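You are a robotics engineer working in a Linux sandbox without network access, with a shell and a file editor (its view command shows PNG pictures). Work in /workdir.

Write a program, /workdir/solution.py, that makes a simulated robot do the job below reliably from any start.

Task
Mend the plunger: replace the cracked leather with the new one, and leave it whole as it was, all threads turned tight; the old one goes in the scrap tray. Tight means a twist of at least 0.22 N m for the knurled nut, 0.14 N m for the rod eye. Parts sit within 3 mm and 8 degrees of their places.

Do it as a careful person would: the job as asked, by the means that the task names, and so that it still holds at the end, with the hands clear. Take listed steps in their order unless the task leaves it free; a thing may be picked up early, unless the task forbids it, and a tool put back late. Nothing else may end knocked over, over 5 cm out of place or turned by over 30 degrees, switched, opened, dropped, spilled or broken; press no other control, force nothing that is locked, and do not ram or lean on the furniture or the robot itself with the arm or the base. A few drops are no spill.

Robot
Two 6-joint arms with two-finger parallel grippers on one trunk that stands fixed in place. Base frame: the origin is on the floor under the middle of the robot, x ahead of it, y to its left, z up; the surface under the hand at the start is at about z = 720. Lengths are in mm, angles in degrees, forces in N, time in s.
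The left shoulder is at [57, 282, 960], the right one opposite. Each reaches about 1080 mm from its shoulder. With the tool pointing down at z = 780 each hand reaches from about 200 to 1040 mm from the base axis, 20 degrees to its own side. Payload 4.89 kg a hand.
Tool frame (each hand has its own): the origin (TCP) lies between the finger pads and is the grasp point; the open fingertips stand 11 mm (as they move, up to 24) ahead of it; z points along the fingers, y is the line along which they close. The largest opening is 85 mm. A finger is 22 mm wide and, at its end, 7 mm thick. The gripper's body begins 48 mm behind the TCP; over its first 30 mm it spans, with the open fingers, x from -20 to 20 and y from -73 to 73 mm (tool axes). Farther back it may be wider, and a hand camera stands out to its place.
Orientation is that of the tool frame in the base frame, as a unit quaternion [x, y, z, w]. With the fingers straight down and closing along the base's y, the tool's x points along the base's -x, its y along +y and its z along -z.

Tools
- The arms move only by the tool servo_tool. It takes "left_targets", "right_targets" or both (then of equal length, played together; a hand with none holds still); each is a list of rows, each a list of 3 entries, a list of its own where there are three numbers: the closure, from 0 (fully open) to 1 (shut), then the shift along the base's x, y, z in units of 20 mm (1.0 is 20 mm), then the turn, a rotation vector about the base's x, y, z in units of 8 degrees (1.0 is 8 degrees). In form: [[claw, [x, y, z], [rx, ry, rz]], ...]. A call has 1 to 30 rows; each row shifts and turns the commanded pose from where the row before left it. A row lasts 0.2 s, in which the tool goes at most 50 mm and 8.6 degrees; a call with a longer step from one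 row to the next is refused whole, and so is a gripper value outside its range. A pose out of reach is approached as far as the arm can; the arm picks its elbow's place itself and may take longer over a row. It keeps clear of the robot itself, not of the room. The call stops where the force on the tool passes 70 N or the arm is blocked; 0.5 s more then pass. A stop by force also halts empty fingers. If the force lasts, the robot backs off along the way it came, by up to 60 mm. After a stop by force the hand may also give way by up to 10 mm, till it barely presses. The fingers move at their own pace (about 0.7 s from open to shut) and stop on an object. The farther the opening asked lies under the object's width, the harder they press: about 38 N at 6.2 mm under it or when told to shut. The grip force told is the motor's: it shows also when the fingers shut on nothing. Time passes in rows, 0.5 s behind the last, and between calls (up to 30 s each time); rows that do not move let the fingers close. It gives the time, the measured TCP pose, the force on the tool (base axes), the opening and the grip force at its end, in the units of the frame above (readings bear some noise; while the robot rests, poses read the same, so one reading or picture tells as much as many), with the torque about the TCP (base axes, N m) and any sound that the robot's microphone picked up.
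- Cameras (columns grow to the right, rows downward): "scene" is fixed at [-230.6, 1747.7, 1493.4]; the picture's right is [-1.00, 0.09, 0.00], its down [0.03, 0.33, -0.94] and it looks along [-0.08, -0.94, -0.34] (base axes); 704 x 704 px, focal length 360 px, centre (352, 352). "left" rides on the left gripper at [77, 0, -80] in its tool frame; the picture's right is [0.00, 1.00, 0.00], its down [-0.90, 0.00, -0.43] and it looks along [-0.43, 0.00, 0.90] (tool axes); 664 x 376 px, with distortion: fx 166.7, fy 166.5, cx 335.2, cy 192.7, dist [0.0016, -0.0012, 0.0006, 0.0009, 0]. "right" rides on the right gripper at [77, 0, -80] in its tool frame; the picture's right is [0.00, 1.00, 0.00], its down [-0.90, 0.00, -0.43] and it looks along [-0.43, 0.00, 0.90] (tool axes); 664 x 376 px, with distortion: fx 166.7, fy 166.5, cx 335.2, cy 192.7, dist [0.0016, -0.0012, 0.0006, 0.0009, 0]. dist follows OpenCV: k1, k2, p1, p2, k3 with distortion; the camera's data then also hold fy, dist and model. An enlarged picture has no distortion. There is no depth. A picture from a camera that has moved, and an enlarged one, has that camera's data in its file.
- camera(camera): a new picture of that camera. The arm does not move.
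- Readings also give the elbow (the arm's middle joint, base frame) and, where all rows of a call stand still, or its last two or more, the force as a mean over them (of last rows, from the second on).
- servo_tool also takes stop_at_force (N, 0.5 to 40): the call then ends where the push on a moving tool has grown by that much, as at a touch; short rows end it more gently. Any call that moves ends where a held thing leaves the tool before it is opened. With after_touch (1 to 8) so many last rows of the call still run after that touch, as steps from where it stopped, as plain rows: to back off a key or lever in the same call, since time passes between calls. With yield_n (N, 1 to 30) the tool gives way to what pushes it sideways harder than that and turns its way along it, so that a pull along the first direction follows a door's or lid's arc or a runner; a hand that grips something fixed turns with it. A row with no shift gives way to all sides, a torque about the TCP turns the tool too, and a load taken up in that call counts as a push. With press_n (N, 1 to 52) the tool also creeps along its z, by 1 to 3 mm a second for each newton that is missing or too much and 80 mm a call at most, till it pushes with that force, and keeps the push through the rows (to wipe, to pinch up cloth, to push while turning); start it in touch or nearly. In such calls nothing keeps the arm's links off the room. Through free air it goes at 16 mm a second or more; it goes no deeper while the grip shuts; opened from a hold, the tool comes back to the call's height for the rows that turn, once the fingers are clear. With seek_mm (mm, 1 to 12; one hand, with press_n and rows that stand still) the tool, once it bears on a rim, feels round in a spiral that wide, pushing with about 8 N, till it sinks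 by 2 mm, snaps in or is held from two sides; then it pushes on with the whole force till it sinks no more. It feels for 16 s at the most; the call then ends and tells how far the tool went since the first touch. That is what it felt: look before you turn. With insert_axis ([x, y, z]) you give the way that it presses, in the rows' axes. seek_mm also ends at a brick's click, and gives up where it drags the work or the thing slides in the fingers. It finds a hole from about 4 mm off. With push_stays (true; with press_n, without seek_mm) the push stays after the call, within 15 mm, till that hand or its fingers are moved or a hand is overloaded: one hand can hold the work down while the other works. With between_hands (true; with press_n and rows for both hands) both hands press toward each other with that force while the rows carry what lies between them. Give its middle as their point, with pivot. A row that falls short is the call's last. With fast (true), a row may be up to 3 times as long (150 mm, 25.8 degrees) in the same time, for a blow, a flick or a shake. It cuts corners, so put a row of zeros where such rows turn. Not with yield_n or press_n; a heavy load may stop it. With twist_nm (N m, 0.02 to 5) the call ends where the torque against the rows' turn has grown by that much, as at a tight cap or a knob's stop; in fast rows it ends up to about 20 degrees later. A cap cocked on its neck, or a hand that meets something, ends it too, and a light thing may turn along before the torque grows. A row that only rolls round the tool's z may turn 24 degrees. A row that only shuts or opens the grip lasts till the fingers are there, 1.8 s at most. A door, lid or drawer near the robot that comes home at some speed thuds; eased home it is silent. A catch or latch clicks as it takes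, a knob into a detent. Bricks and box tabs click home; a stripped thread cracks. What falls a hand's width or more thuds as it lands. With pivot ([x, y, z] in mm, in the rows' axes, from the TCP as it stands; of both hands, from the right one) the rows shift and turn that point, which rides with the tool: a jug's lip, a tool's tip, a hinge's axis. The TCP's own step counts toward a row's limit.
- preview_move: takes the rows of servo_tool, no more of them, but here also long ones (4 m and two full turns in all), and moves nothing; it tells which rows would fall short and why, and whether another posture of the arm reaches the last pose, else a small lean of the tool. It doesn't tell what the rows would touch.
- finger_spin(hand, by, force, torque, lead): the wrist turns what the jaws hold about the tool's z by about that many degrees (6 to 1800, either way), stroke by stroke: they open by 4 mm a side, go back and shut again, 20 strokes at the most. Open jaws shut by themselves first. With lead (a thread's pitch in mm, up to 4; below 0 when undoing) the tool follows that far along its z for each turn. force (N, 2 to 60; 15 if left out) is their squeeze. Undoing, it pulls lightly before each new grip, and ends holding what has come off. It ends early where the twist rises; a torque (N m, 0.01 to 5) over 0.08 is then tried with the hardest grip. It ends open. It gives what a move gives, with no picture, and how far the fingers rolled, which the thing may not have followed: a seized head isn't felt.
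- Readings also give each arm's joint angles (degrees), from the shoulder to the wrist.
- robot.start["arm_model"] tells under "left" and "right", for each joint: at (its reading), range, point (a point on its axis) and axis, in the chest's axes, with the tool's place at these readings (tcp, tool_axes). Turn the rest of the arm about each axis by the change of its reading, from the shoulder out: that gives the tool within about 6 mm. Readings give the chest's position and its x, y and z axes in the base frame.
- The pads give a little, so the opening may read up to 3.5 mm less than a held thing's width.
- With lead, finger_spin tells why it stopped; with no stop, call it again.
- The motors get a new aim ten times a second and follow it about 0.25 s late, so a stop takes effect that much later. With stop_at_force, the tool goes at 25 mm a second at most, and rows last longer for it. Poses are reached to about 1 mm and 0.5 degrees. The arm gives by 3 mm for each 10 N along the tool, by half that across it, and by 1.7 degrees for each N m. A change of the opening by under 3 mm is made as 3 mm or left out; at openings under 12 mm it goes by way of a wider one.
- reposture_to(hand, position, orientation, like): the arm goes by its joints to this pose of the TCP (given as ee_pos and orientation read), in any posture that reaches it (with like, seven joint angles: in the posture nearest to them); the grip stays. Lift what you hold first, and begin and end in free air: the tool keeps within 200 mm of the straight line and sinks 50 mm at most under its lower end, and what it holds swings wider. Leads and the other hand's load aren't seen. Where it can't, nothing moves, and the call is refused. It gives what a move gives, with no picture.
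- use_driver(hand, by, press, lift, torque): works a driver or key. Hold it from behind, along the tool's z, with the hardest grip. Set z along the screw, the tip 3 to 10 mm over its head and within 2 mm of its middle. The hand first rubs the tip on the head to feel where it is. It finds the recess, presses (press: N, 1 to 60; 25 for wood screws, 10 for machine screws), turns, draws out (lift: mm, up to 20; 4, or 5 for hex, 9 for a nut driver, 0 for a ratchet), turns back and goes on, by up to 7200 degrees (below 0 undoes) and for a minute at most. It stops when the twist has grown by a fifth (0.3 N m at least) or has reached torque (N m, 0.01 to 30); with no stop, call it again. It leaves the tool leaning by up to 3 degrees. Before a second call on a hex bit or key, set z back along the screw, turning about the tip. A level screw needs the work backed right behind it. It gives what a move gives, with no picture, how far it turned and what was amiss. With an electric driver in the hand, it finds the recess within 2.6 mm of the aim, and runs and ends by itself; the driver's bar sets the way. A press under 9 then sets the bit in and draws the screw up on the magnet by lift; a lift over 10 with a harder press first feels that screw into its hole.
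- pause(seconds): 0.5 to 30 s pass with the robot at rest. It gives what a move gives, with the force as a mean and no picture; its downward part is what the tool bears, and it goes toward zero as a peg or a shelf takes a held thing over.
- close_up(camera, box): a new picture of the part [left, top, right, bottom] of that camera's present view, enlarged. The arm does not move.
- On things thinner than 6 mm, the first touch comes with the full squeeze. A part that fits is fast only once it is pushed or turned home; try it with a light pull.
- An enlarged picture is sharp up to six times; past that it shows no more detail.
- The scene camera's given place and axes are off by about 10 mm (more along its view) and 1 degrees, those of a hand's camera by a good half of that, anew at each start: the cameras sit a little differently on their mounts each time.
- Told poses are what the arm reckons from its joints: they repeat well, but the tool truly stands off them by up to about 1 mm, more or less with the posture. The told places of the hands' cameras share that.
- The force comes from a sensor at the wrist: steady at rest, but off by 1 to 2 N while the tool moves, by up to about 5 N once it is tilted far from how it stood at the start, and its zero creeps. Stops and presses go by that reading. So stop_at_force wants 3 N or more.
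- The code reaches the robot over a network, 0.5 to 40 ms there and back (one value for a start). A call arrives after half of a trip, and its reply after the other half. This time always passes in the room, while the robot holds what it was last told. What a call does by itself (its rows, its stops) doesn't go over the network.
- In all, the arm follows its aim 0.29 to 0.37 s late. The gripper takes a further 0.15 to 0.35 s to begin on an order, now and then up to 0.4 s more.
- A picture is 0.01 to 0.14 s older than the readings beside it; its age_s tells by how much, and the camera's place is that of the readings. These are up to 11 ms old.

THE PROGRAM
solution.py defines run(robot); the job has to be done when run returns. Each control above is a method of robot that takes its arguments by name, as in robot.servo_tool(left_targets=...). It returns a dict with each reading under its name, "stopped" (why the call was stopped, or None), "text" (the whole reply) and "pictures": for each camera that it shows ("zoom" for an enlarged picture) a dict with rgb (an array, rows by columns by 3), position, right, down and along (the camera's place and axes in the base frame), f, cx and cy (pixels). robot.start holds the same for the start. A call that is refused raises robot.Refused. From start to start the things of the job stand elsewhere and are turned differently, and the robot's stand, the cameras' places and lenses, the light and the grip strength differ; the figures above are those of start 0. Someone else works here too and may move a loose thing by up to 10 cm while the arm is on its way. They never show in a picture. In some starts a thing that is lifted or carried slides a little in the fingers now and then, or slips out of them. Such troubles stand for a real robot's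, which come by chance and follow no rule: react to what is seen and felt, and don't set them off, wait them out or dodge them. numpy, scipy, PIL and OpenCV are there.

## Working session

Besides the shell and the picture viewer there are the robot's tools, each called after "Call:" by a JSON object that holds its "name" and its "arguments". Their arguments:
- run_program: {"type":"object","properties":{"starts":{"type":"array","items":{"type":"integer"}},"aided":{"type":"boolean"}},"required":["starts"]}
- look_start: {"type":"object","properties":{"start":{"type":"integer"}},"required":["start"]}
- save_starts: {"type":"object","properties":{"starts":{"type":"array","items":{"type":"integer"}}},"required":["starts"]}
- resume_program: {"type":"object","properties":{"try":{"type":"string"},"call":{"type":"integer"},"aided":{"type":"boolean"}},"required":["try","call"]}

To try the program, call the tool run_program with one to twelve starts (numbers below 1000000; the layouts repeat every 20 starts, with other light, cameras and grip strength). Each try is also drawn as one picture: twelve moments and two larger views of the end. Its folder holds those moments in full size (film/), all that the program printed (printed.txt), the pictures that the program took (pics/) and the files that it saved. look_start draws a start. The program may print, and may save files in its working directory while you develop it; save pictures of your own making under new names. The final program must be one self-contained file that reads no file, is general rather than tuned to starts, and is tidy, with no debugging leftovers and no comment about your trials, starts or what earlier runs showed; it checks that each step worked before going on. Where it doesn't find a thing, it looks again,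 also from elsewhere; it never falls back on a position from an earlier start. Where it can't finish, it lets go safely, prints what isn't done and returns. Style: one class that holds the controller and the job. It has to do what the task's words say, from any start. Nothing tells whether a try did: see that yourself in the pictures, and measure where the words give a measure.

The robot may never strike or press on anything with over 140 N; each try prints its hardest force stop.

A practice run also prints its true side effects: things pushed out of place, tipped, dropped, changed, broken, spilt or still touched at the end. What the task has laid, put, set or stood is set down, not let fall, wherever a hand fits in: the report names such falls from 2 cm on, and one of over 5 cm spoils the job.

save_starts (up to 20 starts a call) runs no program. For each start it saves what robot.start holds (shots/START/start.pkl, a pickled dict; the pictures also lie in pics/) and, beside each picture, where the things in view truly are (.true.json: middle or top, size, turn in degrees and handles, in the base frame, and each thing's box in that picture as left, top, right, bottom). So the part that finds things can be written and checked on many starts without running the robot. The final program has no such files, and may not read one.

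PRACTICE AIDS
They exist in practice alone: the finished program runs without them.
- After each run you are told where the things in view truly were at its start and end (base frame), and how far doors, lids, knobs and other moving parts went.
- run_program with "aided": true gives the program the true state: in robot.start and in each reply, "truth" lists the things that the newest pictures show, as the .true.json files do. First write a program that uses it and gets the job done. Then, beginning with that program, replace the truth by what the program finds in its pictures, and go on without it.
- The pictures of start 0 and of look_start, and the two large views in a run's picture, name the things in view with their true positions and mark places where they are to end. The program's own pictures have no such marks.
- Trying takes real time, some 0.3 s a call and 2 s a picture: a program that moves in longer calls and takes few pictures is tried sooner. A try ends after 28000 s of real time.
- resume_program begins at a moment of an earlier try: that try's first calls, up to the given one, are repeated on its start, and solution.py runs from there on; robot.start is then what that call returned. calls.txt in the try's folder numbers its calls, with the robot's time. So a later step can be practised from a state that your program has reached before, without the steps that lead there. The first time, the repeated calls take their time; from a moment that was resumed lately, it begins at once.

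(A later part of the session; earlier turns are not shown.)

```bash
cd /workdir; cat dev/p1_geometry.py
```

```text
"""Mend the pump plunger: take it apart, change its leather and screw it together again.

Things are found by their colour and placed by fitting their outlines to enlarged pictures.
A hand's pose is [x, y, z, bearing, tilt]: the fingers always close along a level line, and a
tilt above zero puts the camera on top. Lengths are in mm, angles in degrees.
A step that goes wrong raises InterruptedError and is begun again with a fresh look;
RuntimeError ends the job.
"""
from itertools import chain, islice, product
from types import SimpleNamespace

import cv2
import numpy as np
from scipy.ndimage import maximum_filter
from scipy.spatial import cKDTree, distance_matrix
from scipy.spatial.transform import Rotation

AHEAD, LEFT, UP = np.eye(3)


def turn(axis, degrees):
    """Rotation matrix about a unit axis."""
    return Rotation.from_rotvec(np.multiply(axis, degrees), degrees=True).as_matrix()


def unit(v):
    return v / (np.linalg.norm(v, axis=-1, keepdims=True) + 1e-9)


def apart(a, b):
    """Distance as seen from above."""
    return np.linalg.norm(a[..., :2] - b[..., :2], axis=-1)


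def heading(v):
    return np.degrees(np.arctan2(v[1], v[0]))


def slant(axes):
    """How far the z of these axes leans from the vertical."""
    return np.degrees(np.arccos(np.clip(axes[2, 2], -1, 1)))


def leans(axes):
    """Whether a part with these axes neither stands nor lies, and so must lean on something."""
    return abs(off_multiple(slant(axes), 90)) > 15


def squared(axes):
    """These axes stood straight up, or on their head, if they nearly are."""
    if abs(off_multiple(slant(axes), 180)) > 12:
        return axes
    return turn(UP, heading(axes[:, 0])) @ turn(AHEAD, 180 * (axes[2, 2] < 0))


def off_multiple(value, period):
    """By how much a value lies over the nearest multiple of period."""
    return (value + period / 2) % period - period / 2


def grid(*ranges):
    return np.stack(np.meshgrid(*ranges, indexing="ij"), -1).astype(float)


# ---------------------------------------------------------------- shapes

def lathe(outline, axes=np.eye(3), origin=(0, 0, 0)):
    """A turned piece, from its outline of (radius, height), listed anticlockwise from the foot."""
    outline = np.array(outline, float)
    low = outline[:, 1].min() - 1
    cells = np.round((outline - [0, low]) * 4).astype(np.int32)
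    section = cv2.fillPoly(np.zeros(cells.max(0)[::-1] + 5, np.uint8), [cells], 1)
    section = cv2.erode(section, np.ones((3, 3), np.uint8)) > 0

    def ring(r, z, density):
        a = np.linspace(0, 2 * np.pi, int(density * (10 + r)), endpoint=False) + z
        return np.c_[r * np.cos(a), r * np.sin(a), np.full_like(a, z)]

    rims = np.vstack([ring(r, z, 1.6) for r, z in outline if r > 1])
    skin = np.vstack([ring(*point, 1.0) for p, q in zip(outline, outline[1:])
                      for point in np.linspace(p, q, int(np.linalg.norm(q - p) / 4) + 1, endpoint=False)])
    flanks = np.array([[*point, (q[0] - p[0]) / (q[1] - p[1])]
                       for p, q in zip(outline, outline[1:]) if q[1] - p[1] > 3
                       for point in np.linspace(p, q, int((q[1] - p[1]) / 2) + 2)[1:-1]])

    def edges(eye):
        eye = (eye - origin) @ axes
        r, z, slope = flanks.T
        reach = (r + slope * (eye[2] - z)) / max(np.hypot(*eye[:2]), 1e-6)
        r, z, slope, reach = (np.tile(v[np.abs(reach) < 1], 2) for v in (r, z, slope, reach))
        a = np.arctan2(eye[1], eye[0]) + np.arccos(reach) * np.repeat([1, -1], len(r) // 2)
        sides = np.c_[r * np.cos(a), r * np.sin(a), z]
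        along = np.c_[slope * np.cos(a), slope * np.sin(a), np.ones_like(a)]
        return np.vstack([rims, sides]) @ axes.T + origin, unit(np.vstack([np.cross(UP, rims), along])) @ axes.T

    def contains(p):
        p = (p - origin) @ axes
        column = np.minimum(np.hypot(p[..., 0], p[..., 1]) * 4 + 0.5, section.shape[1] - 1)
        row = np.clip((p[..., 2] - low) * 4 + 0.5, 0, section.shape[0] - 1)
        return section[row.astype(int), column.astype(int)]

    return SimpleNamespace(edges=edges, contains=contains, skin=skin @ axes.T + origin)


def tube(outer, inner, low, high, **frame):
    """A ring with bevelled outer edges."""
    return lathe([(inner, low), (outer - 1, low), (outer, low + 1),
                  (outer, high - 1), (outer - 1, high), (inner, high)], **frame)


def block(length, width, outline):
    """An oblong piece on z = 0, from its outline of (inset, height), listed from the foot inward."""
    half = np.array([length / 2, width / 2])
    outline = np.array(outline, float)
    points, tangents = [], []
    for inset, z in outline:
        for k, side in ((0, -1), (0, 1), (1, -1), (1, 1)):
            run = np.arange(10 - half[k], half[k] - 9, 4.0)
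            line = np.full((len(run), 3), z)
            line[:, k], line[:, 1 - k] = run, side * (half[1 - k] - inset)
            points.append(line)
            tangents.append(np.tile(np.eye(3)[k], (len(run), 1)))
    points, tangents = np.vstack(points), np.vstack(tangents)
    face = grid(*(np.linspace(-h, h, 22) for h in half - outline[-1, 0]), outline[-1:, 1]).reshape(-1, 3)

    def contains(p):
        inset = (half - np.abs(p[..., :2])).min(-1)
        top = np.minimum(*(np.interp(inset + step, *outline.T) for step in (-0.3, 0.3)))
        return (inset > 0.3) & (p[..., 2] < top - 0.3)

    return SimpleNamespace(edges=lambda eye: (points, tangents), contains=contains, skin=np.vstack([points, face]))


def kind(pieces, colour, spread, seat=0.0, grip=2.0, squeeze=85, period=0, pitch=0.0, twist=0.0, sided=False,
         fallen=()):
    """What is known of a thing, with its foot at the origin.

    colour, spread: its tone less that of the bench. seat: its foot's height on the stand.
    grip: the fingertips' height over its foot. squeeze: how far under its width the fingers are sent.
    period: the turn after which it looks the same (0 if round). pitch, twist: of its thread.
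    sided: whether its top and foot must not be changed over. fallen: other ways to lie, each with its period.
    """
    skin = np.vstack([piece.skin for piece in pieces])
    height = skin[:, 2].max()
    return SimpleNamespace(
        pieces=pieces, skin=skin, colour=np.array(colour), spread=np.array(spread), height=height,
        size=np.linalg.norm(skin - UP * height / 2, axis=1).max(), seat=seat, grip=grip, squeeze=squeeze,
        period=period, pitch=pitch, twist=twist, sided=sided, fallen=fallen)


EYE, WEIGHT, DISC, NUT, FOLLOWER = "rod eye", "valve weight", "valve disc", "knurled nut", "follower ring"
OLD, NEW, STAND, TRAY = "cracked leather", "new leather", "plunger stand", "scrap tray"
CUP = [lathe([(7.5, 0), (26, 0), (28.4, 4), (29, 20), (26, 20), (25, 6), (23.5, 4), (7.5, 4)])]
ROD_OUTLINE = [(0, 49), (21.5, 49), (21.5, 55), (6, 55), (6, 102), (5, 103), (5, 151.5), (2.8, 154), (0, 154)]
RING_FALLEN = [(turn(LEFT, lean), 360) for lean in (22, 40, 58)] + [(turn(LEFT, 90), 180)]
CUP_FALLEN = [(turn(LEFT, lean), 360) for lean in (22, 40, 60, 90, 120, 140, 158)] + [(turn(LEFT, 180), 0)]
EYE_FALLEN = [(turn(axis, lean), 360) for axis, flat in ((LEFT, 102), (AHEAD, 83)) for lean in (55, flat, 128)]
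KINDS = {
    EYE: kind([tube(13, 5.5, 0, 20), tube(17, 7.5, -6, 6, axes=turn(LEFT, 90), origin=34 * UP)],
              (-0.65, -0.27, -0.2), (0.55, 0.13, 0.15),
              seat=142, grip=23, period=180, pitch=1.5, twist=0.14, sided=True, fallen=EYE_FALLEN),
    WEIGHT: kind([tube(16, 6.6, 0, 18)], (-1.7, -0.06, -0.29), (0.5, 0.18, 0.18), seat=115, fallen=RING_FALLEN),
    DISC: kind([tube(22, 6.6, 0, 12)], (-0.65, 0.52, -0.21), (0.6, 0.2, 0.18),
               seat=103, squeeze=3.5, fallen=RING_FALLEN),
    NUT: kind([tube(17.5, 7.7, 0, 14)], (-0.25, -0.1, -0.24), (0.6, 0.11, 0.14),
              seat=89, pitch=2.0, twist=0.22, sided=True, fallen=RING_FALLEN),
    FOLLOWER: kind([tube(23, 7.5, 0, 30)], (-0.3, 0.03, 0.35), (0.55, 0.12, 0.17),
                   seat=59, grip=17.5, fallen=RING_FALLEN),
    OLD: kind(CUP, (-1.5, -0.08, -0.25), (0.55, 0.18, 0.18), seat=55, squeeze=9, fallen=CUP_FALLEN),
    NEW: kind(CUP, (-0.45, 0.17, 0.23), (0.4, 0.09, 0.14), seat=55, squeeze=9, sided=True, fallen=CUP_FALLEN),
    STAND: kind([block(110, 130, [(0, 0), (0.01, 21), (3, 24)]), lathe([(0, 24), (17, 24), (15, 46), (0, 46)]),
                 lathe(ROD_OUTLINE)], (-0.45, -0.31, -0.24), (0.5, 0.13, 0.15), period=180),
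    TRAY: kind([block(140, 120, [(0, 0), (0.01, 25), (3, 25), (3.01, 4)])], (0.25, -0.22, -0.33), (0.5, 0.12, 0.15),
               period=180),
}


def body(name, place, axes=np.eye(3)):
    """A thing at a place. Once it is lost, the place only tells where to begin looking."""
    return SimpleNamespace(name=name, kind=KINDS[name], place=np.array(place, float), axes=np.array(axes), lost=False)


def surface(thing):
    return thing.kind.skin @ thing.axes.T + thing.place


def middle(thing):
    return thing.place + thing.axes[:, 2] * thing.kind.height / 2


def lowest(thing):
    return surface(thing)[:, 2].min()


def laid(name, axes, spot):
    """A body that rests with its middle over a spot."""
    thing = body(name, spot, axes)
    thing.place += spot - [*middle(thing)[:2], lowest(thing)]
    return thing


def overlap(thing, others):
    """The share of a body's surface that lies inside others."""
    points = surface(thing)
    inside = np.zeros(len(points), bool)
    for other in others:
        if np.linalg.norm(middle(other) - middle(thing)) < other.kind.size + thing.kind.size:
            for piece in other.kind.pieces:
                inside |= piece.contains((points - other.place) @ other.axes)
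    return inside.mean()


def move_rigidly(group, shift, rotation):
    """Shift some bodies as one, and turn them about the foot of the first."""
    pivot = group[0].place
    for thing in group:
        thing.place, thing.axes = pivot + shift + rotation @ (thing.place - pivot), rotation @ thing.axes


def turn_over(thing):
    """Let a body's top and foot change places."""
    move_rigidly([thing], thing.axes[:, 2] * thing.kind.height, turn(thing.axes[:, 0], 180))


# ---------------------------------------------------------------- arms

def frames(poses):
    """The tool's axes at these poses."""
    return Rotation.from_euler("ZY", poses[..., 3:5], degrees=True).as_matrix() * [-1, 1, -1]


def fingertip(opening):
    """How far the fingertips stand ahead of the TCP."""
    return np.sqrt(57 ** 2 - max(opening / 2 - 5, 0) ** 2) - 33


def hand_boxes(narrow, wide):
    """Boxes round one half of a hand that opens from narrow to wide: two corners, and the room wanted."""
    tip = fingertip(narrow)
    return [((-11, narrow / 2, tip - 38), (11, wide / 2 + 8, tip), 7),
            ((-14, narrow / 2, -48), (14, wide / 2 + 30, tip - 32), 12),
            ((-20, 0, -78), (20, 73, -48), 12),
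            ((-40, 0, -150), (40, 42, -78), 18),
            ((40, 0, -115), (95, 25, -70), 18)]


def box_gaps(points, low, high):
    """For each set of points, the least distance to a box; below zero inside it."""
    out = np.maximum(np.float32(low) - points, points - np.float32(high))
    return (np.linalg.norm(np.maximum(out, 0), axis=-1) + np.minimum(out.max(-1), 0)).min(-1)


def box_corners(low, high):
    return grid(*zip(low, high)).reshape(-1, 3)


def make_arm(side, start):
    """An arm's chain of joints in the base frame, and its camera's place on the tool."""
    model, picture = start["arm_model"][side], start["pictures"][side]
    chest, chest_axes = np.array(start["chest position"]), np.array(start["chest axes"])
    used = [k for k, (low, high) in enumerate(model["range"]) if high > low]
    tool = Rotation.from_quat(start[side + "_orientation"]).as_matrix()
    camera = make_view(picture, np.zeros(6))
    return SimpleNamespace(
        side=side, at=np.array(model["at"])[used], range=np.array(model["range"])[used],
        points=np.array(model["point"])[used] @ chest_axes + chest, axes=np.array(model["axis"])[used] @ chest_axes,
        tcp=np.array(model["tcp"]) @ chest_axes + chest, tool=tool, claw=0.0, mount=camera.mount, rod=None,
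        lens=camera.lens, shape=camera.shape, camera_axes=tool.T @ camera.told_axes,
        camera_place=(camera.told_eye - start[side + "_ee_pos"]) @ tool, wood=None, troubles=[])


def bearing_of(arm, joints):
    """The bearing, with its whole turns, that the first and last joint give a hand that points down."""
    return heading(arm.tool[:, 1]) - 90 + (np.array(joints)[[0, -1]] - arm.at[[0, -1]]) @ arm.axes[[0, -1], 2]


def postures(arm, poses):
    """For each pose: degrees left to the nearest joint's end, and points from the elbow to the hand."""
    count, goal_axes = len(poses), frames(poses)
    change = np.zeros((count, 6))
    swing = heading((poses[:, :3] - arm.points[0]).T) - heading(arm.tcp - arm.points[0])
    change[:, 0] = swing * arm.axes[0, 2]
    change[:, 5] = (poses[:, 3] - bearing_of(arm, arm.at) - swing) * arm.axes[5, 2]
    for _ in range(12):
        rotation, shift, axes, points = np.tile(np.eye(3), (count, 1, 1)), np.zeros((count, 3)), [], []
        for k in range(6):
            axes.append(rotation @ arm.axes[k])
            points.append(rotation @ arm.points[k] + shift)
            joint = turn(axes[k], change[:, k:k + 1])
            rotation, shift = joint @ rotation, np.einsum("nij,nj->ni", joint, shift - points[k]) + points[k]
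        tcp, axes, points = rotation @ arm.tcp + shift, np.stack(axes, 1), np.stack(points, 1)
        twist = Rotation.from_matrix(goal_axes @ (rotation @ arm.tool).transpose(0, 2, 1)).as_rotvec()
        miss = np.c_[poses[:, :3] - tcp, 200 * twist]
        slopes = np.concatenate([np.cross(axes, tcp[:, None] - points), 200 * axes], axis=2)
        step = np.linalg.solve(slopes @ slopes.transpose(0, 2, 1) + 30 * np.eye(6), slopes @ miss[..., None])
        change += np.clip(np.degrees(step[..., 0]), -20, 20)
    spare = np.minimum(arm.at + change - arm.range[:, 0], arm.range[:, 1] - arm.at - change)
    spare[:, 2] -= 12
    spare = np.where(np.linalg.norm(miss, axis=1) < 1, spare.min(1), -1)
    wrist = tcp + goal_axes[:, :, 2] * ((arm.points[4] - arm.tcp) @ arm.tool[:, 2])
    bends = [points[:, 2], points[:, 3], points[:, 4], wrist, points[:, 5]]
    links = [np.linspace(p, q, n, axis=1)[:, 1:] for p, q, n in zip(bends, bends[1:], (9, 4, 3, 3))]
    return spare, np.concatenate(links, axis=1)
```

```bash
cd /workdir; sed -n 1,420p dev/p3_job.py
```

```text
# ---------------------------------------------------------------- the job

BENCH_HEIGHT, BENCH_HALF_LENGTH, BOARD_HEIGHT = 720.0, 560.0, 10.0
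PLAIN_RINGS = (FOLLOWER, NUT, DISC, WEIGHT)
ABOVE_LEATHER = (*PLAIN_RINGS, EYE)
THREAD_TURNS = 6
BENCH, ROD = "bench", "rod"
REST = {"left": np.array([430.0, 330, 1150, 0, 0]), "right": np.array([430.0, -330, 1150, 0, 0])}
SPACE_RANGES = np.arange(272, 1092, 4), np.arange(-728, 732, 4), BENCH_HEIGHT + np.arange(-8, 292, 4)
TILTS = (0, 17, -17, 35, -35, 48, -44, 58, 68)
JAW_PLAY = 14
BLOCKED = 50.0
FAIR_FIT, SOUND_FIT, GOOD_FIT = 0.45, 0.55, 0.62


class PlungerJob:
    """The controller of both arms, which work in turn, and the steps of the job."""

    def __init__(self, robot):
        self.robot, self.state = robot, robot.start
        self.arms = [make_arm(side, robot.start) for side in ("right", "left")]
        self.bench = BENCH_HEIGHT
        self.between_hands = np.mean([robot.start[arm.side + "_ee_pos"] for arm in self.arms], axis=0)
        self.things, self.tight = {}, {NUT, EYE}
        self.hold = self.board = self.ring_heading = None
        self.zero = np.zeros(6)
        self.taken = np.zeros((0, 3))
        self.space = grid(*(steps[2::5] for steps in SPACE_RANGES))
        self.empty = np.zeros(self.space.shape[:3], bool)
        for arm in self.arms:
            self.arm = arm
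            self.note_empty(self.masked(make_view(robot.start["pictures"][arm.side], arm.mount)))

    # ------------------------------------------------------------ readings and moves

    def read(self, name):
        return np.array(self.state[f"{self.arm.side}_{name}"], float)

    def tool_axes(self):
        return Rotation.from_quat(self.read("orientation")).as_matrix()

    def pose(self):
        axes = self.tool_axes()
        rough = bearing_of(self.arm, self.read("joint angles"))
        bearing = rough + off_multiple(heading(axes[:, 1]) - 90 - rough, 360)
        return np.r_[self.read("ee_pos"), bearing, np.degrees(np.arctan2(axes[2, 0], -axes[2, 2]))]

    def load(self):
        """Force and torque on the tool, less what was read before the last grip."""
        return np.r_[self.read("ft_force"), self.read("moment")] - self.zero

    def room(self, way):
        """How far the wrist can still roll: anticlockwise from above if way is 1, clockwise if -1."""
        roll = self.read("joint angles")[-1] * np.sign(self.arm.axes[5, 2])
        return np.abs(self.arm.range[5]).min() - 7 - way * roll

    def gripping(self, width):
        """Whether the fingers press on something of about this width."""
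        return self.read("finger_force") > 2 and -7.5 < self.read("opening") - width < 5

    def send(self, steps, **options):
        """Play steps of (shift, turn) and tell whether they were stopped. A held part is kept track of."""
        rows = [[self.arm.claw, (step[:3] / 20).tolist(), (step[3:] / 8).tolist()] for step in np.array(steps, float)]
        for first in range(0, len(rows), 30):
            self.state = self.robot.servo_tool(**{self.arm.side + "_targets": rows[first:first + 30]}, **options)
            if self.hold:
                hold, thing, axes = self.hold, self.things[self.hold.name], self.tool_axes()
                thing.place, thing.axes = self.read("ee_pos") + axes @ hold.place, axes @ hold.axes
                if not self.gripping(hold.width):
                    self.hold, thing.lost = None, True
                    raise InterruptedError(f"the {hold.name} slipped out of the fingers")
            if self.state["stopped"]:
                return True
        return False

    def glide(self, goal, exact=False, retreat=True):
        """Go straight to a pose through free air, and back again if the way is barred."""
        start = self.pose()
        change = goal - start
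        count = int(max(np.linalg.norm(change[:3]) / (28 if self.hold else 45), np.linalg.norm(change[3:]) / 8)) + 1
        path = np.linspace(start, goal, count + 1)
        axes = np.concatenate([[self.tool_axes()], frames(path[1:])])
        turns = Rotation.from_matrix(axes[1:] @ axes[:-1].transpose(0, 2, 1)).as_rotvec(degrees=True)
        stopped = self.send(np.c_[np.diff(path[:, :3], axis=0), turns])
        miss = np.abs(self.pose() - goal).max()
        if stopped or miss > 6:
            self.arm.troubles.append(goal)
            if retreat:
                self.glide(start, retreat=False)
            raise InterruptedError(f"the {self.arm.side} hand did not get where it was sent")
        if exact and miss > 0.6:
            self.glide(goal)

    def travel(self, goal):
        """Go to a pose straight, or else by the least detour, upward and into easy reach, that is clear."""
        start, ways = self.pose(), []
        narrow, wide = sorted([self.read("opening"), self.hold.width if self.hold else 85 * (1 - self.arm.claw)])
        hub = REST[self.arm.side][:2] * [1, 0.4]
        for up, inward in sorted(product(range(0, 391, 30), (0, 100, 200)), key=lambda way: way[0] + 2.5 * way[1]):
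            corners = np.array([start, start, goal, goal])
            corners[1:3, 2] = np.maximum(corners[1:3, 2], min(start[2], goal[2]) + up)
            corners[1:3, :2] += inward * unit(hub - corners[1:3, :2])
            legs = zip(corners, corners[1:])
            path = np.vstack([np.linspace(p, q, int(np.abs(q - p).max() / 12) + 1) for p, q in legs])
            costs = self.crowding(self.arm, path, narrow, wide, carried=self.hold, passing=True)
            away = np.minimum(np.abs(path - start).max(1), np.abs(path - goal).max(1))
            ways.append((np.max(costs[away > 20], initial=0), up + 2.5 * inward, corners))
            if ways[-1][0] < 0.2:
                break
        crowded, _, corners = min(ways, key=lambda way: way[0] + 0.002 * way[1])
        if crowded >= BLOCKED:
            self.arm.troubles.append(goal)
            raise InterruptedError(f"the {self.arm.side} hand has no free way")
        for corner in corners[1:]:
            if np.abs(corner - self.pose()).max() > 2:
                self.glide(corner)

    def sink(self, depth, beyond=0.0, tight_at=np.inf, force=3.5):
        """Go down by feel, slowly at the end and where it is tight; tell whether something was touched."""
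        marks, end = [0.0], max(depth, 0) + beyond
        while marks[-1] < end:
            marks.append(marks[-1] + (1.5 if depth - marks[-1] < 9 else 2 if abs(tight_at - marks[-1]) < 9 else 5))
        steps = np.diff(np.minimum(marks, end))
        return self.send([[0, 0, -step, 0, 0, 0] for step in steps], stop_at_force=force)

    def rise(self, height):
        """Go up by feel."""
        count = int(height / 5) + 1
        if height > 1 and self.send([[0, 0, height / count, 0, 0, 0]] * count, stop_at_force=12):
            raise InterruptedError("something holds the hand down")

    def roll(self, degrees, lead=0.0, pace=23.5, still=0, **options):
        """Turn about the vertical, rising by lead for each turn anticlockwise; tell whether it was stopped."""
        count = int(abs(degrees) / pace) + 1
        step = np.array([0, 0, lead / 360, 0, 0, 1]) * degrees / count
        return self.send([step] * count + [np.zeros(6)] * still, **options)

    def open_to(self, opening):
        self.hold, self.arm.claw = None, float(np.clip(1 - opening / 85, 0, 1))
        self.send([np.zeros(6)])

    def grip(self, thing, width):
        """Shut the fingers on a thing that lies between them; on a soft one less hard, as it squashes."""
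        self.zero += self.load()
        self.open_to(width - thing.kind.squeeze)
        if not self.gripping(width):
            self.open_to(width + JAW_PLAY)
            raise InterruptedError(f"the fingers missed the {thing.name}")
        self.hold = self.in_tool(thing, self.read("ee_pos"), self.tool_axes(), width)
        self.hold.place[1] -= middle(self.hold)[1]

    @staticmethod
    def in_tool(thing, tcp, axes, width):
        """A thing as a hand in this pose holds it."""
        hold = body(thing.name, (thing.place - tcp) @ axes, axes.T @ thing.axes)
        hold.width = width
        return hold

    def use(self, arm):
        """Make this the working arm, with the other at rest and the plunger measured by its camera."""
        if arm is not self.arm:
            self.travel(REST[self.arm.side])
            self.arm = arm
            if arm.rod is not None:
                self.adopt(arm.rod)
        if arm.rod is None:
            self.calibrate()

    # ------------------------------------------------------------ room to move

    def obstacles(self, arm, skip):
        """Points on known things, round whatever else stands on the bench, and on the resting arm."""
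        unknown = np.ones_like(self.empty)
        front_edge = int(np.median(self.empty[:, :, 0].argmax(0)))
        unknown[:front_edge + 3] = False
        for thing in self.things.values():
            unknown[apart(self.space[:, :, 0], thing.place) < thing.kind.size + 25] = False
        solid = unknown & maximum_filter(unknown & np.logical_and.accumulate(~self.empty, axis=2), (3, 3, 1))
        inner = np.all([np.roll(solid, step, axis) for step in (-1, 1) for axis in range(3)], axis=0)
        points = [self.space[solid & ~inner & (self.space[..., 2] > self.bench + 10)], self.taken]
        points += [surface(thing) for thing in self.others(skip)]
        if self.board is not None:
            top = self.board + grid(*[np.arange(-70, 71, 7)] * 2, [0]).reshape(-1, 3)
            top = top[apart(top, self.board) < 72]
            points.append(top[apart(top, self.things[skip].place) > 42] if skip else top)
        other = self.arms[arm is self.arms[0]]
        rest = REST[other.side]
        spine = np.vstack([postures(other, rest[None])[1][0], rest[:3] + np.outer([30, 80], UP)])
        points.append((spine[:, None] + 65 * unit(grid(*[(-1, 0, 1)] * 3).reshape(-1, 3))).reshape(-1, 3))
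        return np.vstack(points)

    def short_of_ends(self, points, room):
        """Whether points keep this far from the bench's ends, where tall furniture may stand."""
        centre = (self.things[STAND].place if STAND in self.things else self.between_hands)[1]
        reach = BENCH_HALF_LENGTH - room
        return (points[..., 1] > min(centre, 0) - reach) & (points[..., 1] < max(centre, 0) + reach)

    def crowding(self, arm, poses, narrow, wide, skip=None, carried=None, passing=False):
        """For each pose: 0 with room all round, more near things or past trouble, BLOCKED or more if it is barred.

        A passing hand wants twice the room, but may come a little nearer the joints' ends.
        """
        tree = cKDTree(self.obstacles(arm, carried.name if carried else skip))
        spare, links = postures(arm, poses)
        boxes, costs = hand_boxes(narrow, wide), np.full(len(poses), np.inf)
        wanted = (1 + passing) * np.array([room for _, _, room in boxes] + [25, 12])
        off_trunk = (poses[:, 0] > 310) & np.all((apart(links, np.zeros(2)) > 270) | (links[..., 2] > 1100), axis=1)
        over_bench = self.short_of_ends(poses, 100) & self.short_of_ends(links, 50).all(axis=1)
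        for k in np.flatnonzero((spare > (2 if passing else 4)) & off_trunk & over_bench):
            tcp, axes = poses[k, :3], frames(poses[k])
            near = np.vstack([tree.data[tree.query_ball_point(tcp - 50 * axes[:, 2], 150)] - tcp, [[0, 0, 999]]]) @ axes
            folded = np.c_[near[:, 0], np.abs(near[:, 1]), near[:, 2]]
            gaps = [min(box_gaps(folded, low, high), (box_corners(low, high) @ axes[2]).min() + tcp[2] - self.bench)
                    for low, high, _ in boxes]
            gaps += [tree.query(links[k], distance_upper_bound=100)[0].min() - 50, np.inf]
            if carried:
                skin = carried.kind.skin
                gaps[-1] = box_gaps((near - carried.place) @ carried.axes, skin.min(0), skin.max(0))
            costs[k] = (np.maximum(1 - np.array(gaps) / wanted, 0) ** 2).sum() + BLOCKED * (min(gaps) < 0.3)
        for pose in arm.troubles:
            costs += 1.5 * np.all(np.abs(poses - pose) < (40, 40, 80, 20, 8), axis=1)
        return costs + 0.3 * np.maximum(1 - spare / 20, 0) ** 2

    def free_spot(self, name):
        """A place on the bench near the stand, with room round it; the more, the taller its neighbours."""
        stand = self.things[STAND].place
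        spots = stand + grid(np.arange(-280, 41, 20), np.arange(-280, 281, 20), [0]).reshape(-1, 3)
        points = self.obstacles(self.arm, name)
        points = points[points[:, 2] < self.bench + 250]
        tall = np.maximum(points[:, 2] - self.bench - 60, 0)
        room = (distance_matrix(spots[:, :2], points[:, :2]) - 0.3 * tall).min(1)
        return spots[np.argmin(apart(spots, stand) + 0.4 * spots[:, 0] + 8 * np.maximum(85 - room, 0))]

    # ------------------------------------------------------------ seeing

    def masked(self, view):
        """Mark the fingers and what they hold in a view."""
        tcp, axes, opening = self.read("ee_pos"), self.tool_axes(), float(self.read("opening"))
        for (low, high, _), ahead in zip(hand_boxes(opening, opening), (2, 4, 18)):
            corners = box_corners(np.subtract(low, 2), np.add(high, (2, 2, ahead)))
            for side in (-1, 1):
                hide(view, corners * [1, side, 1] @ axes.T + tcp)
        if self.hold:
            hide(view, surface(self.things[self.hold.name]))
        return view

    def note_empty(self, view):
        """Take the bench's tone from a view. Where wood shows, the space before it is empty."""
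        self.arm.wood = wood_tone(view, self.space[:, :, 0])
        pixels = project(view, self.space.reshape(-1, self.space.shape[2], 3))
        wood = (sample(bare_wood(view, self.arm.wood), pixels) > 0) & shown(view, pixels)
        self.empty |= wood.reshape(self.empty.shape) & seen_from_above(view, self.space)

    def overview(self):
        side = self.arm.side
        view = self.masked(make_view(self.robot.camera(camera=side)["pictures"][side], self.arm.mount))
        self.note_empty(view)
        return view

    def camera(self):
        """The working hand's camera as it stands."""
        arm, axes = self.arm, self.tool_axes()
        return SimpleNamespace(told_eye=self.read("ee_pos") + axes @ arm.camera_place,
                               told_axes=axes @ arm.camera_axes, lens=arm.lens, mount=arm.mount)

    def close_up(self, group, margin):
        """An enlarged picture of some bodies, or None if they are not in view."""
        arm, camera = self.arm, self.camera()
        pixels = project(camera, np.vstack([surface(thing) for thing in group]))
        size, centre = np.array(arm.shape[::-1]), np.median(pixels, axis=0)
        if np.any(centre < 5) or np.any(centre > size - 5):
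            return None
        margin *= pixels_per_mm(camera, middle(group[0]))
        box = np.clip([pixels.min(0) - margin, pixels.max(0) + margin], 0, size)
        reply = self.robot.close_up(camera=arm.side, box=[int(edge) for edge in box.ravel()])
        return make_view(reply["pictures"]["zoom"], arm.mount)

    def look_at(self, target, elevation, distance, bearing):
        """Aim the camera at a point from about this bearing; tell whether it could be brought there."""
        poses = grid([0], [0], [0], bearing + np.arange(-180, 181, 20), [elevation - 65]).reshape(-1, 5)
        poses[:, :3] = target - frames(poses) @ (self.arm.camera_place + distance * self.arm.camera_axes[:, 2])
        costs = self.crowding(self.arm, poses, 85, 85) + 0.01 * np.abs(poses[:, 3] - bearing)
        if costs.min() >= BLOCKED:
            return False
        self.arm.claw = 0.0
        try:
            self.travel(poses[costs.argmin()])
        except InterruptedError:
            return False
        return True

    def around_rod(self, thing, within=6.0):
        stand = self.things.get(STAND)
        return (stand is not None and thing.kind.seat > 0 and apart(thing.place, stand.place) < within
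                and thing.place[2] > stand.place[2] + 45)

    def lies_on(self, name, place):
        """Whether a place is over the stand's base or the tray."""
        thing = self.things.get(name)
        return thing is not None and np.all(np.abs((place - thing.place) @ thing.axes)[:2] < thing.kind.skin.max(0)[:2])

    def resting(self, name, spot, ways):
        """A thing at a spot in each of these attitudes, on whatever may be under it there."""
        floors = [self.bench]
        if KINDS[name].seat:
            floors = [self.bench + 24 * self.lies_on(STAND, spot) + 4 * self.lies_on(TRAY, spot)]
        if name == NEW or self.board is not None and apart(spot, self.board) < 70:
            floors.append(self.bench + BOARD_HEIGHT)
        return [laid(name, axes, np.r_[spot[:2], floor])
                for axes in ways for floor in ([self.bench] if leans(axes) else floors)]

    def others(self, name):
        return [thing for thing in self.things.values() if thing.name != name and not thing.lost]

    def has_neighbour(self, name, spot):
        """Whether a thing at a spot may touch another."""
        return any(apart(surface(thing), spot).min() < KINDS[name].size + 15 for thing in self.others(name))

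    def match(self, views, guess, reach):
        """Fit a guess to the views and tell how well it suits them."""
        others = self.others(guess.name)
        if self.around_rod(guess):
            share = fit(views, [guess], ON_ROD, reach, others)
            possible = self.around_rod(guess, 5.0) and guess.place[2] > self.bench + guess.kind.seat - 4
            return share * (possible and colour_match(views[-1], guess, others, self.arm.wood) > 0.08)
        share = fit(views, [guess], SLIDING, reach, others)
        if guess.kind.seat and share > 0.25 and (share < GOOD_FIT or leans(guess.axes)):
            tipped = body(guess.name, guess.place, guess.axes)
            better = fit(views, [tipped], LOOSE, 4, others) - (0.03 if leans(tipped.axes) else 0.15)
            if better > share and lowest(tipped) > self.bench - 4:
                guess.place, guess.axes, share = tipped.place, tipped.axes, better
        if guess.kind.seat:
            share -= 1.5 * overlap(guess, others)
        return share * (colour_match(views[-1], guess, others, self.arm.wood) > 0.02)

    def best_guess(self, guesses, reach, earlier=()):
        """Photograph the place of some guesses and give the one that suits it, if any does."""
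        view = self.close_up(guesses, reach + 4)
        if view is None:
            return None
        views = [*earlier, self.masked(view)]
        for guess in guesses:
            guess.view, guess.score = view, self.match(views, guess, reach) - 0.06 * (slant(guess.axes) > 12)
        best = max(guesses, key=lambda guess: guess.score)
        return best if best.score > FAIR_FIT else None

    def attitudes(self, name, spot):
        """The ways in which a thing may have come to rest at a spot."""
        part = KINDS[name]
        ways = [turn(UP, yaw) for yaw in range(0, part.period or 1, 10)]
        ways += [turn(UP, yaw) @ fallen for fallen, period in part.fallen for yaw in range(0, period or 1, 24)]
        propped = self.has_neighbour(name, spot)
        return [axes for axes in ways if propped or not leans(axes)]

    def see_again(self, name):
        """Look for a thing at its last place, or anywhere along the rod, from where the hand is.

        Only a view from the side tells the parts on the rod apart.
        """
        known, part = self.things.get(name), KINDS[name]
        if known and self.around_rod(known, 70):
            sight = unit(self.camera().told_eye - self.things[STAND].place - 95 * UP)
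            if sight[2] > 0.8:
                return None
            self.check_stand()
            heights = np.arange(part.seat, KINDS[STAND].height, THREAD_TURNS * part.pitch or 12)
            ways = [turn(UP, heading(known.axes[:, 0]) + yaw) for yaw in range(0, part.period or 1, 30)]
            stand = self.things[STAND].place
            found = self.best_guess([body(name, stand + UP * z, axes) for z in heights for axes in ways], 7)
            return found if found and found.score > SOUND_FIT else None
        if known and lowest(known) < self.bench + 40:
            found = self.best_guess(self.resting(name, middle(known), [squared(known.axes)]), 10)
            if found and found.score > SOUND_FIT and apart(middle(found), middle(known)) < 6:
                return found
        return None

    def search(self, name, ruled_out=()):
        """Look for a thing by its colour on the bench in view, first near its last place; give the best match."""
        view, best = self.overview(), None
        plane = grid(*SPACE_RANGES[:2], [self.bench + min(KINDS[name].height / 2, 20)])[:, :, 0]
        bench = cv2.morphologyEx(np.uint8(self.empty[:, :, 0]), cv2.MORPH_CLOSE, np.ones((9, 9)))
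        odds = np.kron(bench, np.ones((5, 5))) * seen_from_above(view, plane) * self.short_of_ends(plane, 60)
        if name in self.things:
            odds /= 1 + (apart(plane, self.things[name].place) / 200) ** 2
        for place in ruled_out:
            odds[apart(plane, place) < 30] = 0
        for spot in islice(coloured_spots(view, name, self.arm.wood, plane, odds, self.others(name)), 4):
            found = self.best_guess(self.resting(name, spot, self.attitudes(name, spot)), 20)
            if found and (best is None or found.score > best.score):
                best = found
            if best and best.score > GOOD_FIT:
                break
        return best

    def confirm(self, found):
        """Look at a newly found part from near by, as one picture can deceive."""
        if not found.kind.seat:
            return found
        bearing = off_multiple(self.pose()[3] + 90 * (apart(self.pose(), found.place) < 150), 180)
        if not any(self.look_at(middle(found), 60, distance, bearing) for distance in (240, 330)):
            return None
        self.overview()
        spot = middle(found)
        guesses = self.resting(found.name, spot, [found.axes, *self.attitudes(found.name, spot)])
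        return self.best_guess(guesses, 12, [found.view])

    def adopt(self, found):
        """Take a thing's place as known. What is on the rod goes with the stand.

        A ring looks the same either way up: its upper face counts as its top, unless the nut is known to be over.
        """
        if found.name == STAND and STAND in self.things:
            group = self.plunger()
            return move_rigidly(group, found.place - group[0].place, found.axes @ group[0].axes.T)
        if self.around_rod(found):
            seat = self.things[STAND].place + UP * found.kind.seat
            found.place = seat if found.place[2] < seat[2] + 4 else np.r_[seat[:2], found.place[2]]
            found.axes = turn(UP, heading(found.axes[:, 0]))
        elif found.name in PLAIN_RINGS:
```

```bash
cd /workdir; sed -n 420,700p dev/p3_job.py
```

```text
        elif found.name in PLAIN_RINGS:
            known_top = found.kind.sided * self.things[found.name].axes[:, 2]
            if found.axes[:, 2] @ (UP + 2 * known_top) < 0:
                turn_over(found)
        on_board = found.name == NEW and abs(lowest(found) - self.bench - BOARD_HEIGHT) < 3
        if on_board and (self.board is None or apart(found.place, self.board) > 55):
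            self.board = np.r_[found.place[:2], self.bench + BOARD_HEIGHT]
        self.things[found.name] = found

    def plunger(self):
        """The stand and the parts that rest on it."""
        loose = self.others(self.hold and self.hold.name)
        return [self.things[STAND], *filter(self.around_rod, loose)]

    def viewpoints(self, name):
        """Bring the camera to one view after another: of a thing's last place, then of the whole bench."""
        known, views = self.things.get(name), []
        if known and self.around_rod(known, 70):
            target = self.things[STAND].place + 95 * UP
            views += [(target, 42, 250, bearing) for bearing in (0, 100, -100)]
        if known:
            target = np.r_[known.place[:2], self.bench]
            views += [(target, 60, 260, 0), (target, 70, 440, 0), (target, 60, 300, 120), (target, 60, 300, -120)]
        else:
            yield
        views += [(np.array([x, y, self.bench]), 70, 440, 0) for y in (0, -280, 280) for x in (720, 520)]
        for view in views:
            if self.look_at(*view):
                yield

    def find(self, name):
        """Look for a thing till it is seen, with the other hand too."""
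        found = name in self.things and not self.around_rod(self.things[name], 70) and self.see_again(name)
        if found:
            return self.adopt(found)
        for arm in sorted(self.arms, key=lambda arm: arm is not self.arm):
            if arm is not self.arm and STAND in self.things:
                self.use(arm)
            ruled_out = []
            for _ in self.viewpoints(name):
                found = self.see_again(name)
                if not found and (seen := self.search(name, ruled_out)):
                    ruled_out.append(middle(seen))
                    found = self.confirm(seen)
                if found:
                    return self.adopt(found)
        raise RuntimeError(f"the {name} is nowhere to be seen")

    def calibrate(self):
        """Find the plunger's place and the camera's seat on the hand together, from several sides."""
        group, views = self.plunger(), []
        for view in ((68, 330, 0), (60, 240, 110), (85, 260, -110), (42, 250, 0)):
            if self.look_at(group[0].place + 95 * UP, *view):
                self.overview()
                views.append(self.masked(self.close_up(group, 20)))
        share = fit(views, group, UPRIGHT, 20, mount_play=MOUNT_PLAY)
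        crosswise = [body(thing.name, thing.place, turn(UP, 90) @ thing.axes) for thing in group]
        if fit(views, crosswise, SLIDING, 3) > share:
            move_rigidly(group, np.zeros(3), turn(UP, 90))
        for reach in (10, 3):
            share = fit(views, group, UPRIGHT, reach, mount_play=MOUNT_PLAY)
        if len(views) < 3 or share < FAIR_FIT:
            self.arm.mount[:] = 0
            raise InterruptedError("the plunger could not be measured")
        if abs(group[0].place[2] - self.bench) < 4:
            move_rigidly(group, UP * (self.bench - group[0].place[2]), np.eye(3))
            fit(views, group, SLIDING, 3, mount_play=MOUNT_PLAY)
        self.bench = group[0].place[2]
        self.arm.rod = body(STAND, group[0].place, group[0].axes)

    def check_stand(self):
        """Make sure that the stand is still where it was measured."""
        found = self.see_again(STAND) or self.search(STAND)
        if found and found.score > GOOD_FIT and apart(found.place, self.things[STAND].place) > 3.5:
            self.adopt(found)
            for arm in self.arms:
                arm.rod = None

    def check_tray(self):
        """See where the tray is now."""
        found = self.see_again(TRAY) or self.search(TRAY)
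        if not found:
            raise InterruptedError("the tray is not where it was seen")
        self.adopt(found)

    # ------------------------------------------------------------ choosing grips

    @staticmethod
    def grasp(thing, bearing, tilt):
        """The pose that grips a thing at this bearing and tilt, and the width between the fingers."""
        part, foot, axis = thing.kind, thing.place, thing.axes[:, 2]
        axes = frames(np.array([0, 0, 0, bearing, tilt]))
        if axis @ axes[:, 2] > 0:
            foot, axis = foot + axis * part.height, -axis
        across, _, along = axis @ axes
        if along > -0.3 or part.period and axis @ thing.axes[:, 2] < 0:
            tips = middle(thing) + 8 * axes[:, 2]
        else:
            aside = 7 * np.clip(2 * across, -1, 1)
            tips = foot + axis * (part.grip + (11 - abs(aside)) * abs(across)) + aside * axes[:, 0]
        tips[2] = max(tips[2], lowest(thing) + 2 + 11 * abs(axes[2, 0]))
        x, y, z = ((surface(thing) - tips) @ axes).T
        between = y[(np.abs(x) < 12) & (z < 1)]
        width = np.ptp(between) if len(between) else 0
        return np.r_[tips - fingertip(width) * axes[:, 2], bearing, tilt], width

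    def descent(self, arm, poses, top, width, name):
        """The worst crowding for a hand that comes down from a height to each of these poses."""
        shares = np.linspace(0, 1, 11) ** 1.5
        path = np.tile(poses, (len(shares), 1))
        path[:, 2] += np.outer(shares, top - poses[:, 2]).ravel()
        return self.crowding(arm, path, width, width + JAW_PLAY, name).reshape(len(shares), -1).max(0)

    def clear_height(self, place):
        """The height that fingertips or a carried part must keep at a place to be clear of all parts."""
        near_rod = apart(place, self.things[STAND].place) < 50
        return self.bench + (KINDS[STAND].height + 10 if near_rod else KINDS[EYE].height)

    def destination(self, name, goal):
        """Where the foot of a part first comes to rest."""
        if goal == ROD:
            return self.things[STAND].place + UP * (KINDS[name].seat + THREAD_TURNS * KINDS[name].pitch)
        return self.things[TRAY].place + 4 * UP if goal == TRAY else self.free_spot(name)

    @staticmethod
    def releases(hold, tilt, spot, bearings):
        """Poses that rest a held part squarely on a spot, at about this tilt."""
        axis = frames(np.array([0, 0, 0, 0, tilt])) @ hold.axes[:, 2]
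        if abs(axis[1]) < 0.3:
            tilt -= off_multiple(np.degrees(np.arctan2(axis[0], axis[2])), 90)
        axes = frames(np.array([0, 0, 0, 0, tilt]))
        level = body(hold.name, axes @ hold.place, axes @ hold.axes)
        foot = np.r_[middle(level)[:2], lowest(level)]
        return np.array([[*(spot - turn(UP, bearing) @ foot), bearing, tilt] for bearing in bearings])

    def best_release(self, arm, hold, tilt, goal, spot, bearing):
        """The best pose in which to set a held part down, and its cost. One left lying needs room to be stood up."""
        bearings, screwed = np.arange(-240, 241, 15), goal == ROD and hold.kind.pitch
        if screwed and hold.kind.period:
            ring = heading(frames(np.array([0, 0, 0, 0, tilt])) @ hold.axes[:, 0])
            bearings = self.ring_heading - ring + np.arange(-540, 541, hold.kind.period)
        poses = self.releases(hold, tilt, spot, bearings)
        top = poses[:, 2] + self.clear_height(spot) + 15 - spot[2]
        costs = np.max([self.descent(arm, poses + [0, 0, 3, -turned, 0], top, hold.width, hold.name)
                        for turned in ((0, 90) if screwed else (0,))], axis=0)
        costs += 0.0006 * np.abs(bearings - bearing)
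        axes = frames(poses) @ hold.axes[:, 2]
        if abs(axes[0, 2]) < 0.5:
            next_grips = np.array([[*(spot + 30 * UP), heading(axis), 58] for axis in axes])
            costs += np.minimum(self.crowding(arm, next_grips, hold.width, hold.width + JAW_PLAY, hold.name), 1)
        return costs.min(), poses[costs.argmin()]

    @staticmethod
    def grips(thing, screwed):
        """Yield ways to move a part: the moves still to come, bearings, and the tilts to take and to leave it at."""
        part, axis, lean = thing.kind, thing.axes[:, 2], slant(thing.axes)
        if abs(off_multiple(lean, 180)) < 12:
            bearings = heading(thing.axes[:, 0]) + 90 + np.arange(-540, 541, part.period or 15)
            for tilt in TILTS[:1 if screwed else 7]:
                overturned = part.sided and lean > 90
                yield overturned * (1 + (tilt == 0)), bearings, tilt, tilt - overturned * 90 * np.sign(tilt)
            return
        for tilt, side, last_lean in product(TILTS, (1, -1), (0, 90, 180)):
            to_come = last_lean // 90 if part.sided else last_lean == 90
            yield to_come, heading(side * axis) + np.array([-360, 0, 360]), tilt, tilt + side * (last_lean - lean)
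        for tilt, skew in product(TILTS[:5], (30, 60, 90, 120, 150)):
            yield 1.3 + 0.3 * (skew != 90), heading(axis) + skew + np.arange(-540, 541, 180), tilt, tilt

    def plan(self, name, goal):
        """The best arm and grip with which to take a part to its goal, or None."""
        thing, spot, best = self.things[name], self.destination(name, goal), SimpleNamespace(cost=BLOCKED)
        unscrewing = bool(thing.kind.pitch and self.around_rod(thing))
        grips = sorted(self.grips(thing, unscrewing or thing.kind.pitch and goal == ROD), key=lambda grip: grip[0])
        for (to_come, bearings, tilt, end), arm in product(grips, self.arms):
            cost = 3 * to_come + 0.004 * max(abs(tilt), abs(end)) + 0.6 * (arm is not self.arm)
            if cost > best.cost or not min(TILTS) <= end <= max(TILTS) or to_come and goal == ROD:
                continue
            bearings = bearings[np.abs(bearings) < 250]
            poses, widths = map(np.array, zip(*(self.grasp(thing, bearing, tilt) for bearing in bearings)))
            costs = cost + self.descent(arm, poses, self.hover_height(thing) + 20, widths.max(), name)
            costs += 0.0006 * np.abs(bearings - self.pose()[3] * (arm is self.arm)) + 0.001 * bearings * unscrewing
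            k = costs.argmin()
            if costs[k] < best.cost and 8 < widths[k] < 70:
                hold = self.in_tool(thing, poses[k, :3], frames(poses[k]), widths[k])
                cost = costs[k] + self.best_release(arm, hold, end, goal, spot, bearings[k])[0]
                if cost < best.cost:
                    best = SimpleNamespace(cost=cost, arm=arm, bearing=bearings[k], tilt=tilt, end=end)
        return best if best.cost < BLOCKED else None

    # ------------------------------------------------------------ threads

    def comes_free(self):
        """Pull lightly at the held part; tell whether it follows."""
        self.send([[0, 0, 4, 0, 0, 0]] + [np.zeros(6)] * 3)
        free = self.load()[2] > -3.5
        if not free:
            self.send([[0, 0, -4, 0, 0, 0]])
        return free

    def regrip(self, way, turns, slack):
        """Let go of a part that is this many turns up its thread, roll back and grip it again.

        The jaws may meet the eye's ring up to slack degrees askew and turn it on; that is given.
        """
        thing, width = self.things[self.hold.name], self.hold.width
        part, back, gained = thing.kind, self.room(-way), 0.0
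        if part.period:
            whole = (back + slack) // part.period * part.period
            back, gained = min(back, whole), max(whole - back, 0)
        goal = self.pose()[3] - way * back
        thing.place = self.things[STAND].place + UP * (part.seat + part.pitch * np.clip(turns, 0, THREAD_TURNS))
        thing.axes = turn(UP, goal + 90 if part.period else 0)
        self.open_to(max(width + JAW_PLAY, 42))
        self.roll(goal - self.pose()[3])
        self.glide(self.grasp(thing, goal, 0)[0] + [0, 0, 1.5 * (way < 0), 0, 0])
        self.grip(thing, width)
        return gained

    def unscrew(self):
        """Turn the held part up its thread till it comes free."""
        thing = self.things[self.hold.name]
        if thing.name not in self.tight and self.comes_free():
            return
        turns = (thing.place[2] - self.bench - thing.kind.seat) / thing.kind.pitch
        self.tight.discard(thing.name)
        for _ in range(2 * THREAD_TURNS):
            if turns > THREAD_TURNS - 0.5 and self.comes_free():
                return
            if self.room(1) < 20:
                turns += self.regrip(1, turns, 25) / 360
            stroke = self.room(1)
            if self.roll(stroke, thing.kind.pitch, twist_nm=1.2):
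                raise InterruptedError(f"the {thing.name} will not turn")
            turns += stroke / 360
        raise InterruptedError(f"the {thing.name} does not come off its thread")

    def start_thread(self):
        """Press the held part on its thread and turn till a pull shows that it has caught; give the turn.

        The nut only catches one way up, so where it just spins it is taken to be upside down.
        """
        for _ in range(3):
            thing, stroke = self.things[self.hold.name], min(90, self.room(-1))
            for depth in (2.5, 1, 1, 1):
                self.send([[0, 0, -depth, 0, 0, 0]])
                if self.load()[2] > 3:
                    break
            pivot = (thing.place - self.read("ee_pos")).tolist()
            cocked = self.roll(-stroke, thing.kind.pitch, pace=8, pivot=pivot, twist_nm=0.25)
            self.send([[0, 0, 2.5, 0, 0, 0]])
            if not cocked and not self.comes_free():
                return stroke
            if cocked or self.room(-1) < 30:
                break
            self.sink(4, 6)
        if self.hold.name == NUT and not cocked:
            turn_over(self.hold)
        raise InterruptedError(f"the {self.hold.name} does not catch on its thread")

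    def screw_down(self):
        """Run the held part down its thread and turn it tight."""
        name, part = self.hold.name, self.hold.kind
        left = 360 * THREAD_TURNS - self.start_thread()
        left -= self.regrip(-1, left / 360, 25)
        while left > -540:
            if self.room(-1) < 20:
                left -= self.regrip(-1, left / 360, 25 if left > 90 else 0)
            before = self.pose()[3]
            if left > 60:
                snug = self.roll(-min(self.room(-1), left - 45), part.pitch, twist_nm=0.2)
            else:
                snug = self.roll(-min(self.room(-1), 75), part.pitch, pace=3, twist_nm=0.1)
            tight = snug and self.tighten()
            left -= before - self.pose()[3]
            if tight and left > 270:
                raise InterruptedError(f"the {name} jams before it is home")
            if tight:
                return self.tight.add(name)
        raise InterruptedError(f"the {name} does not get tight")

    def tighten(self):
```

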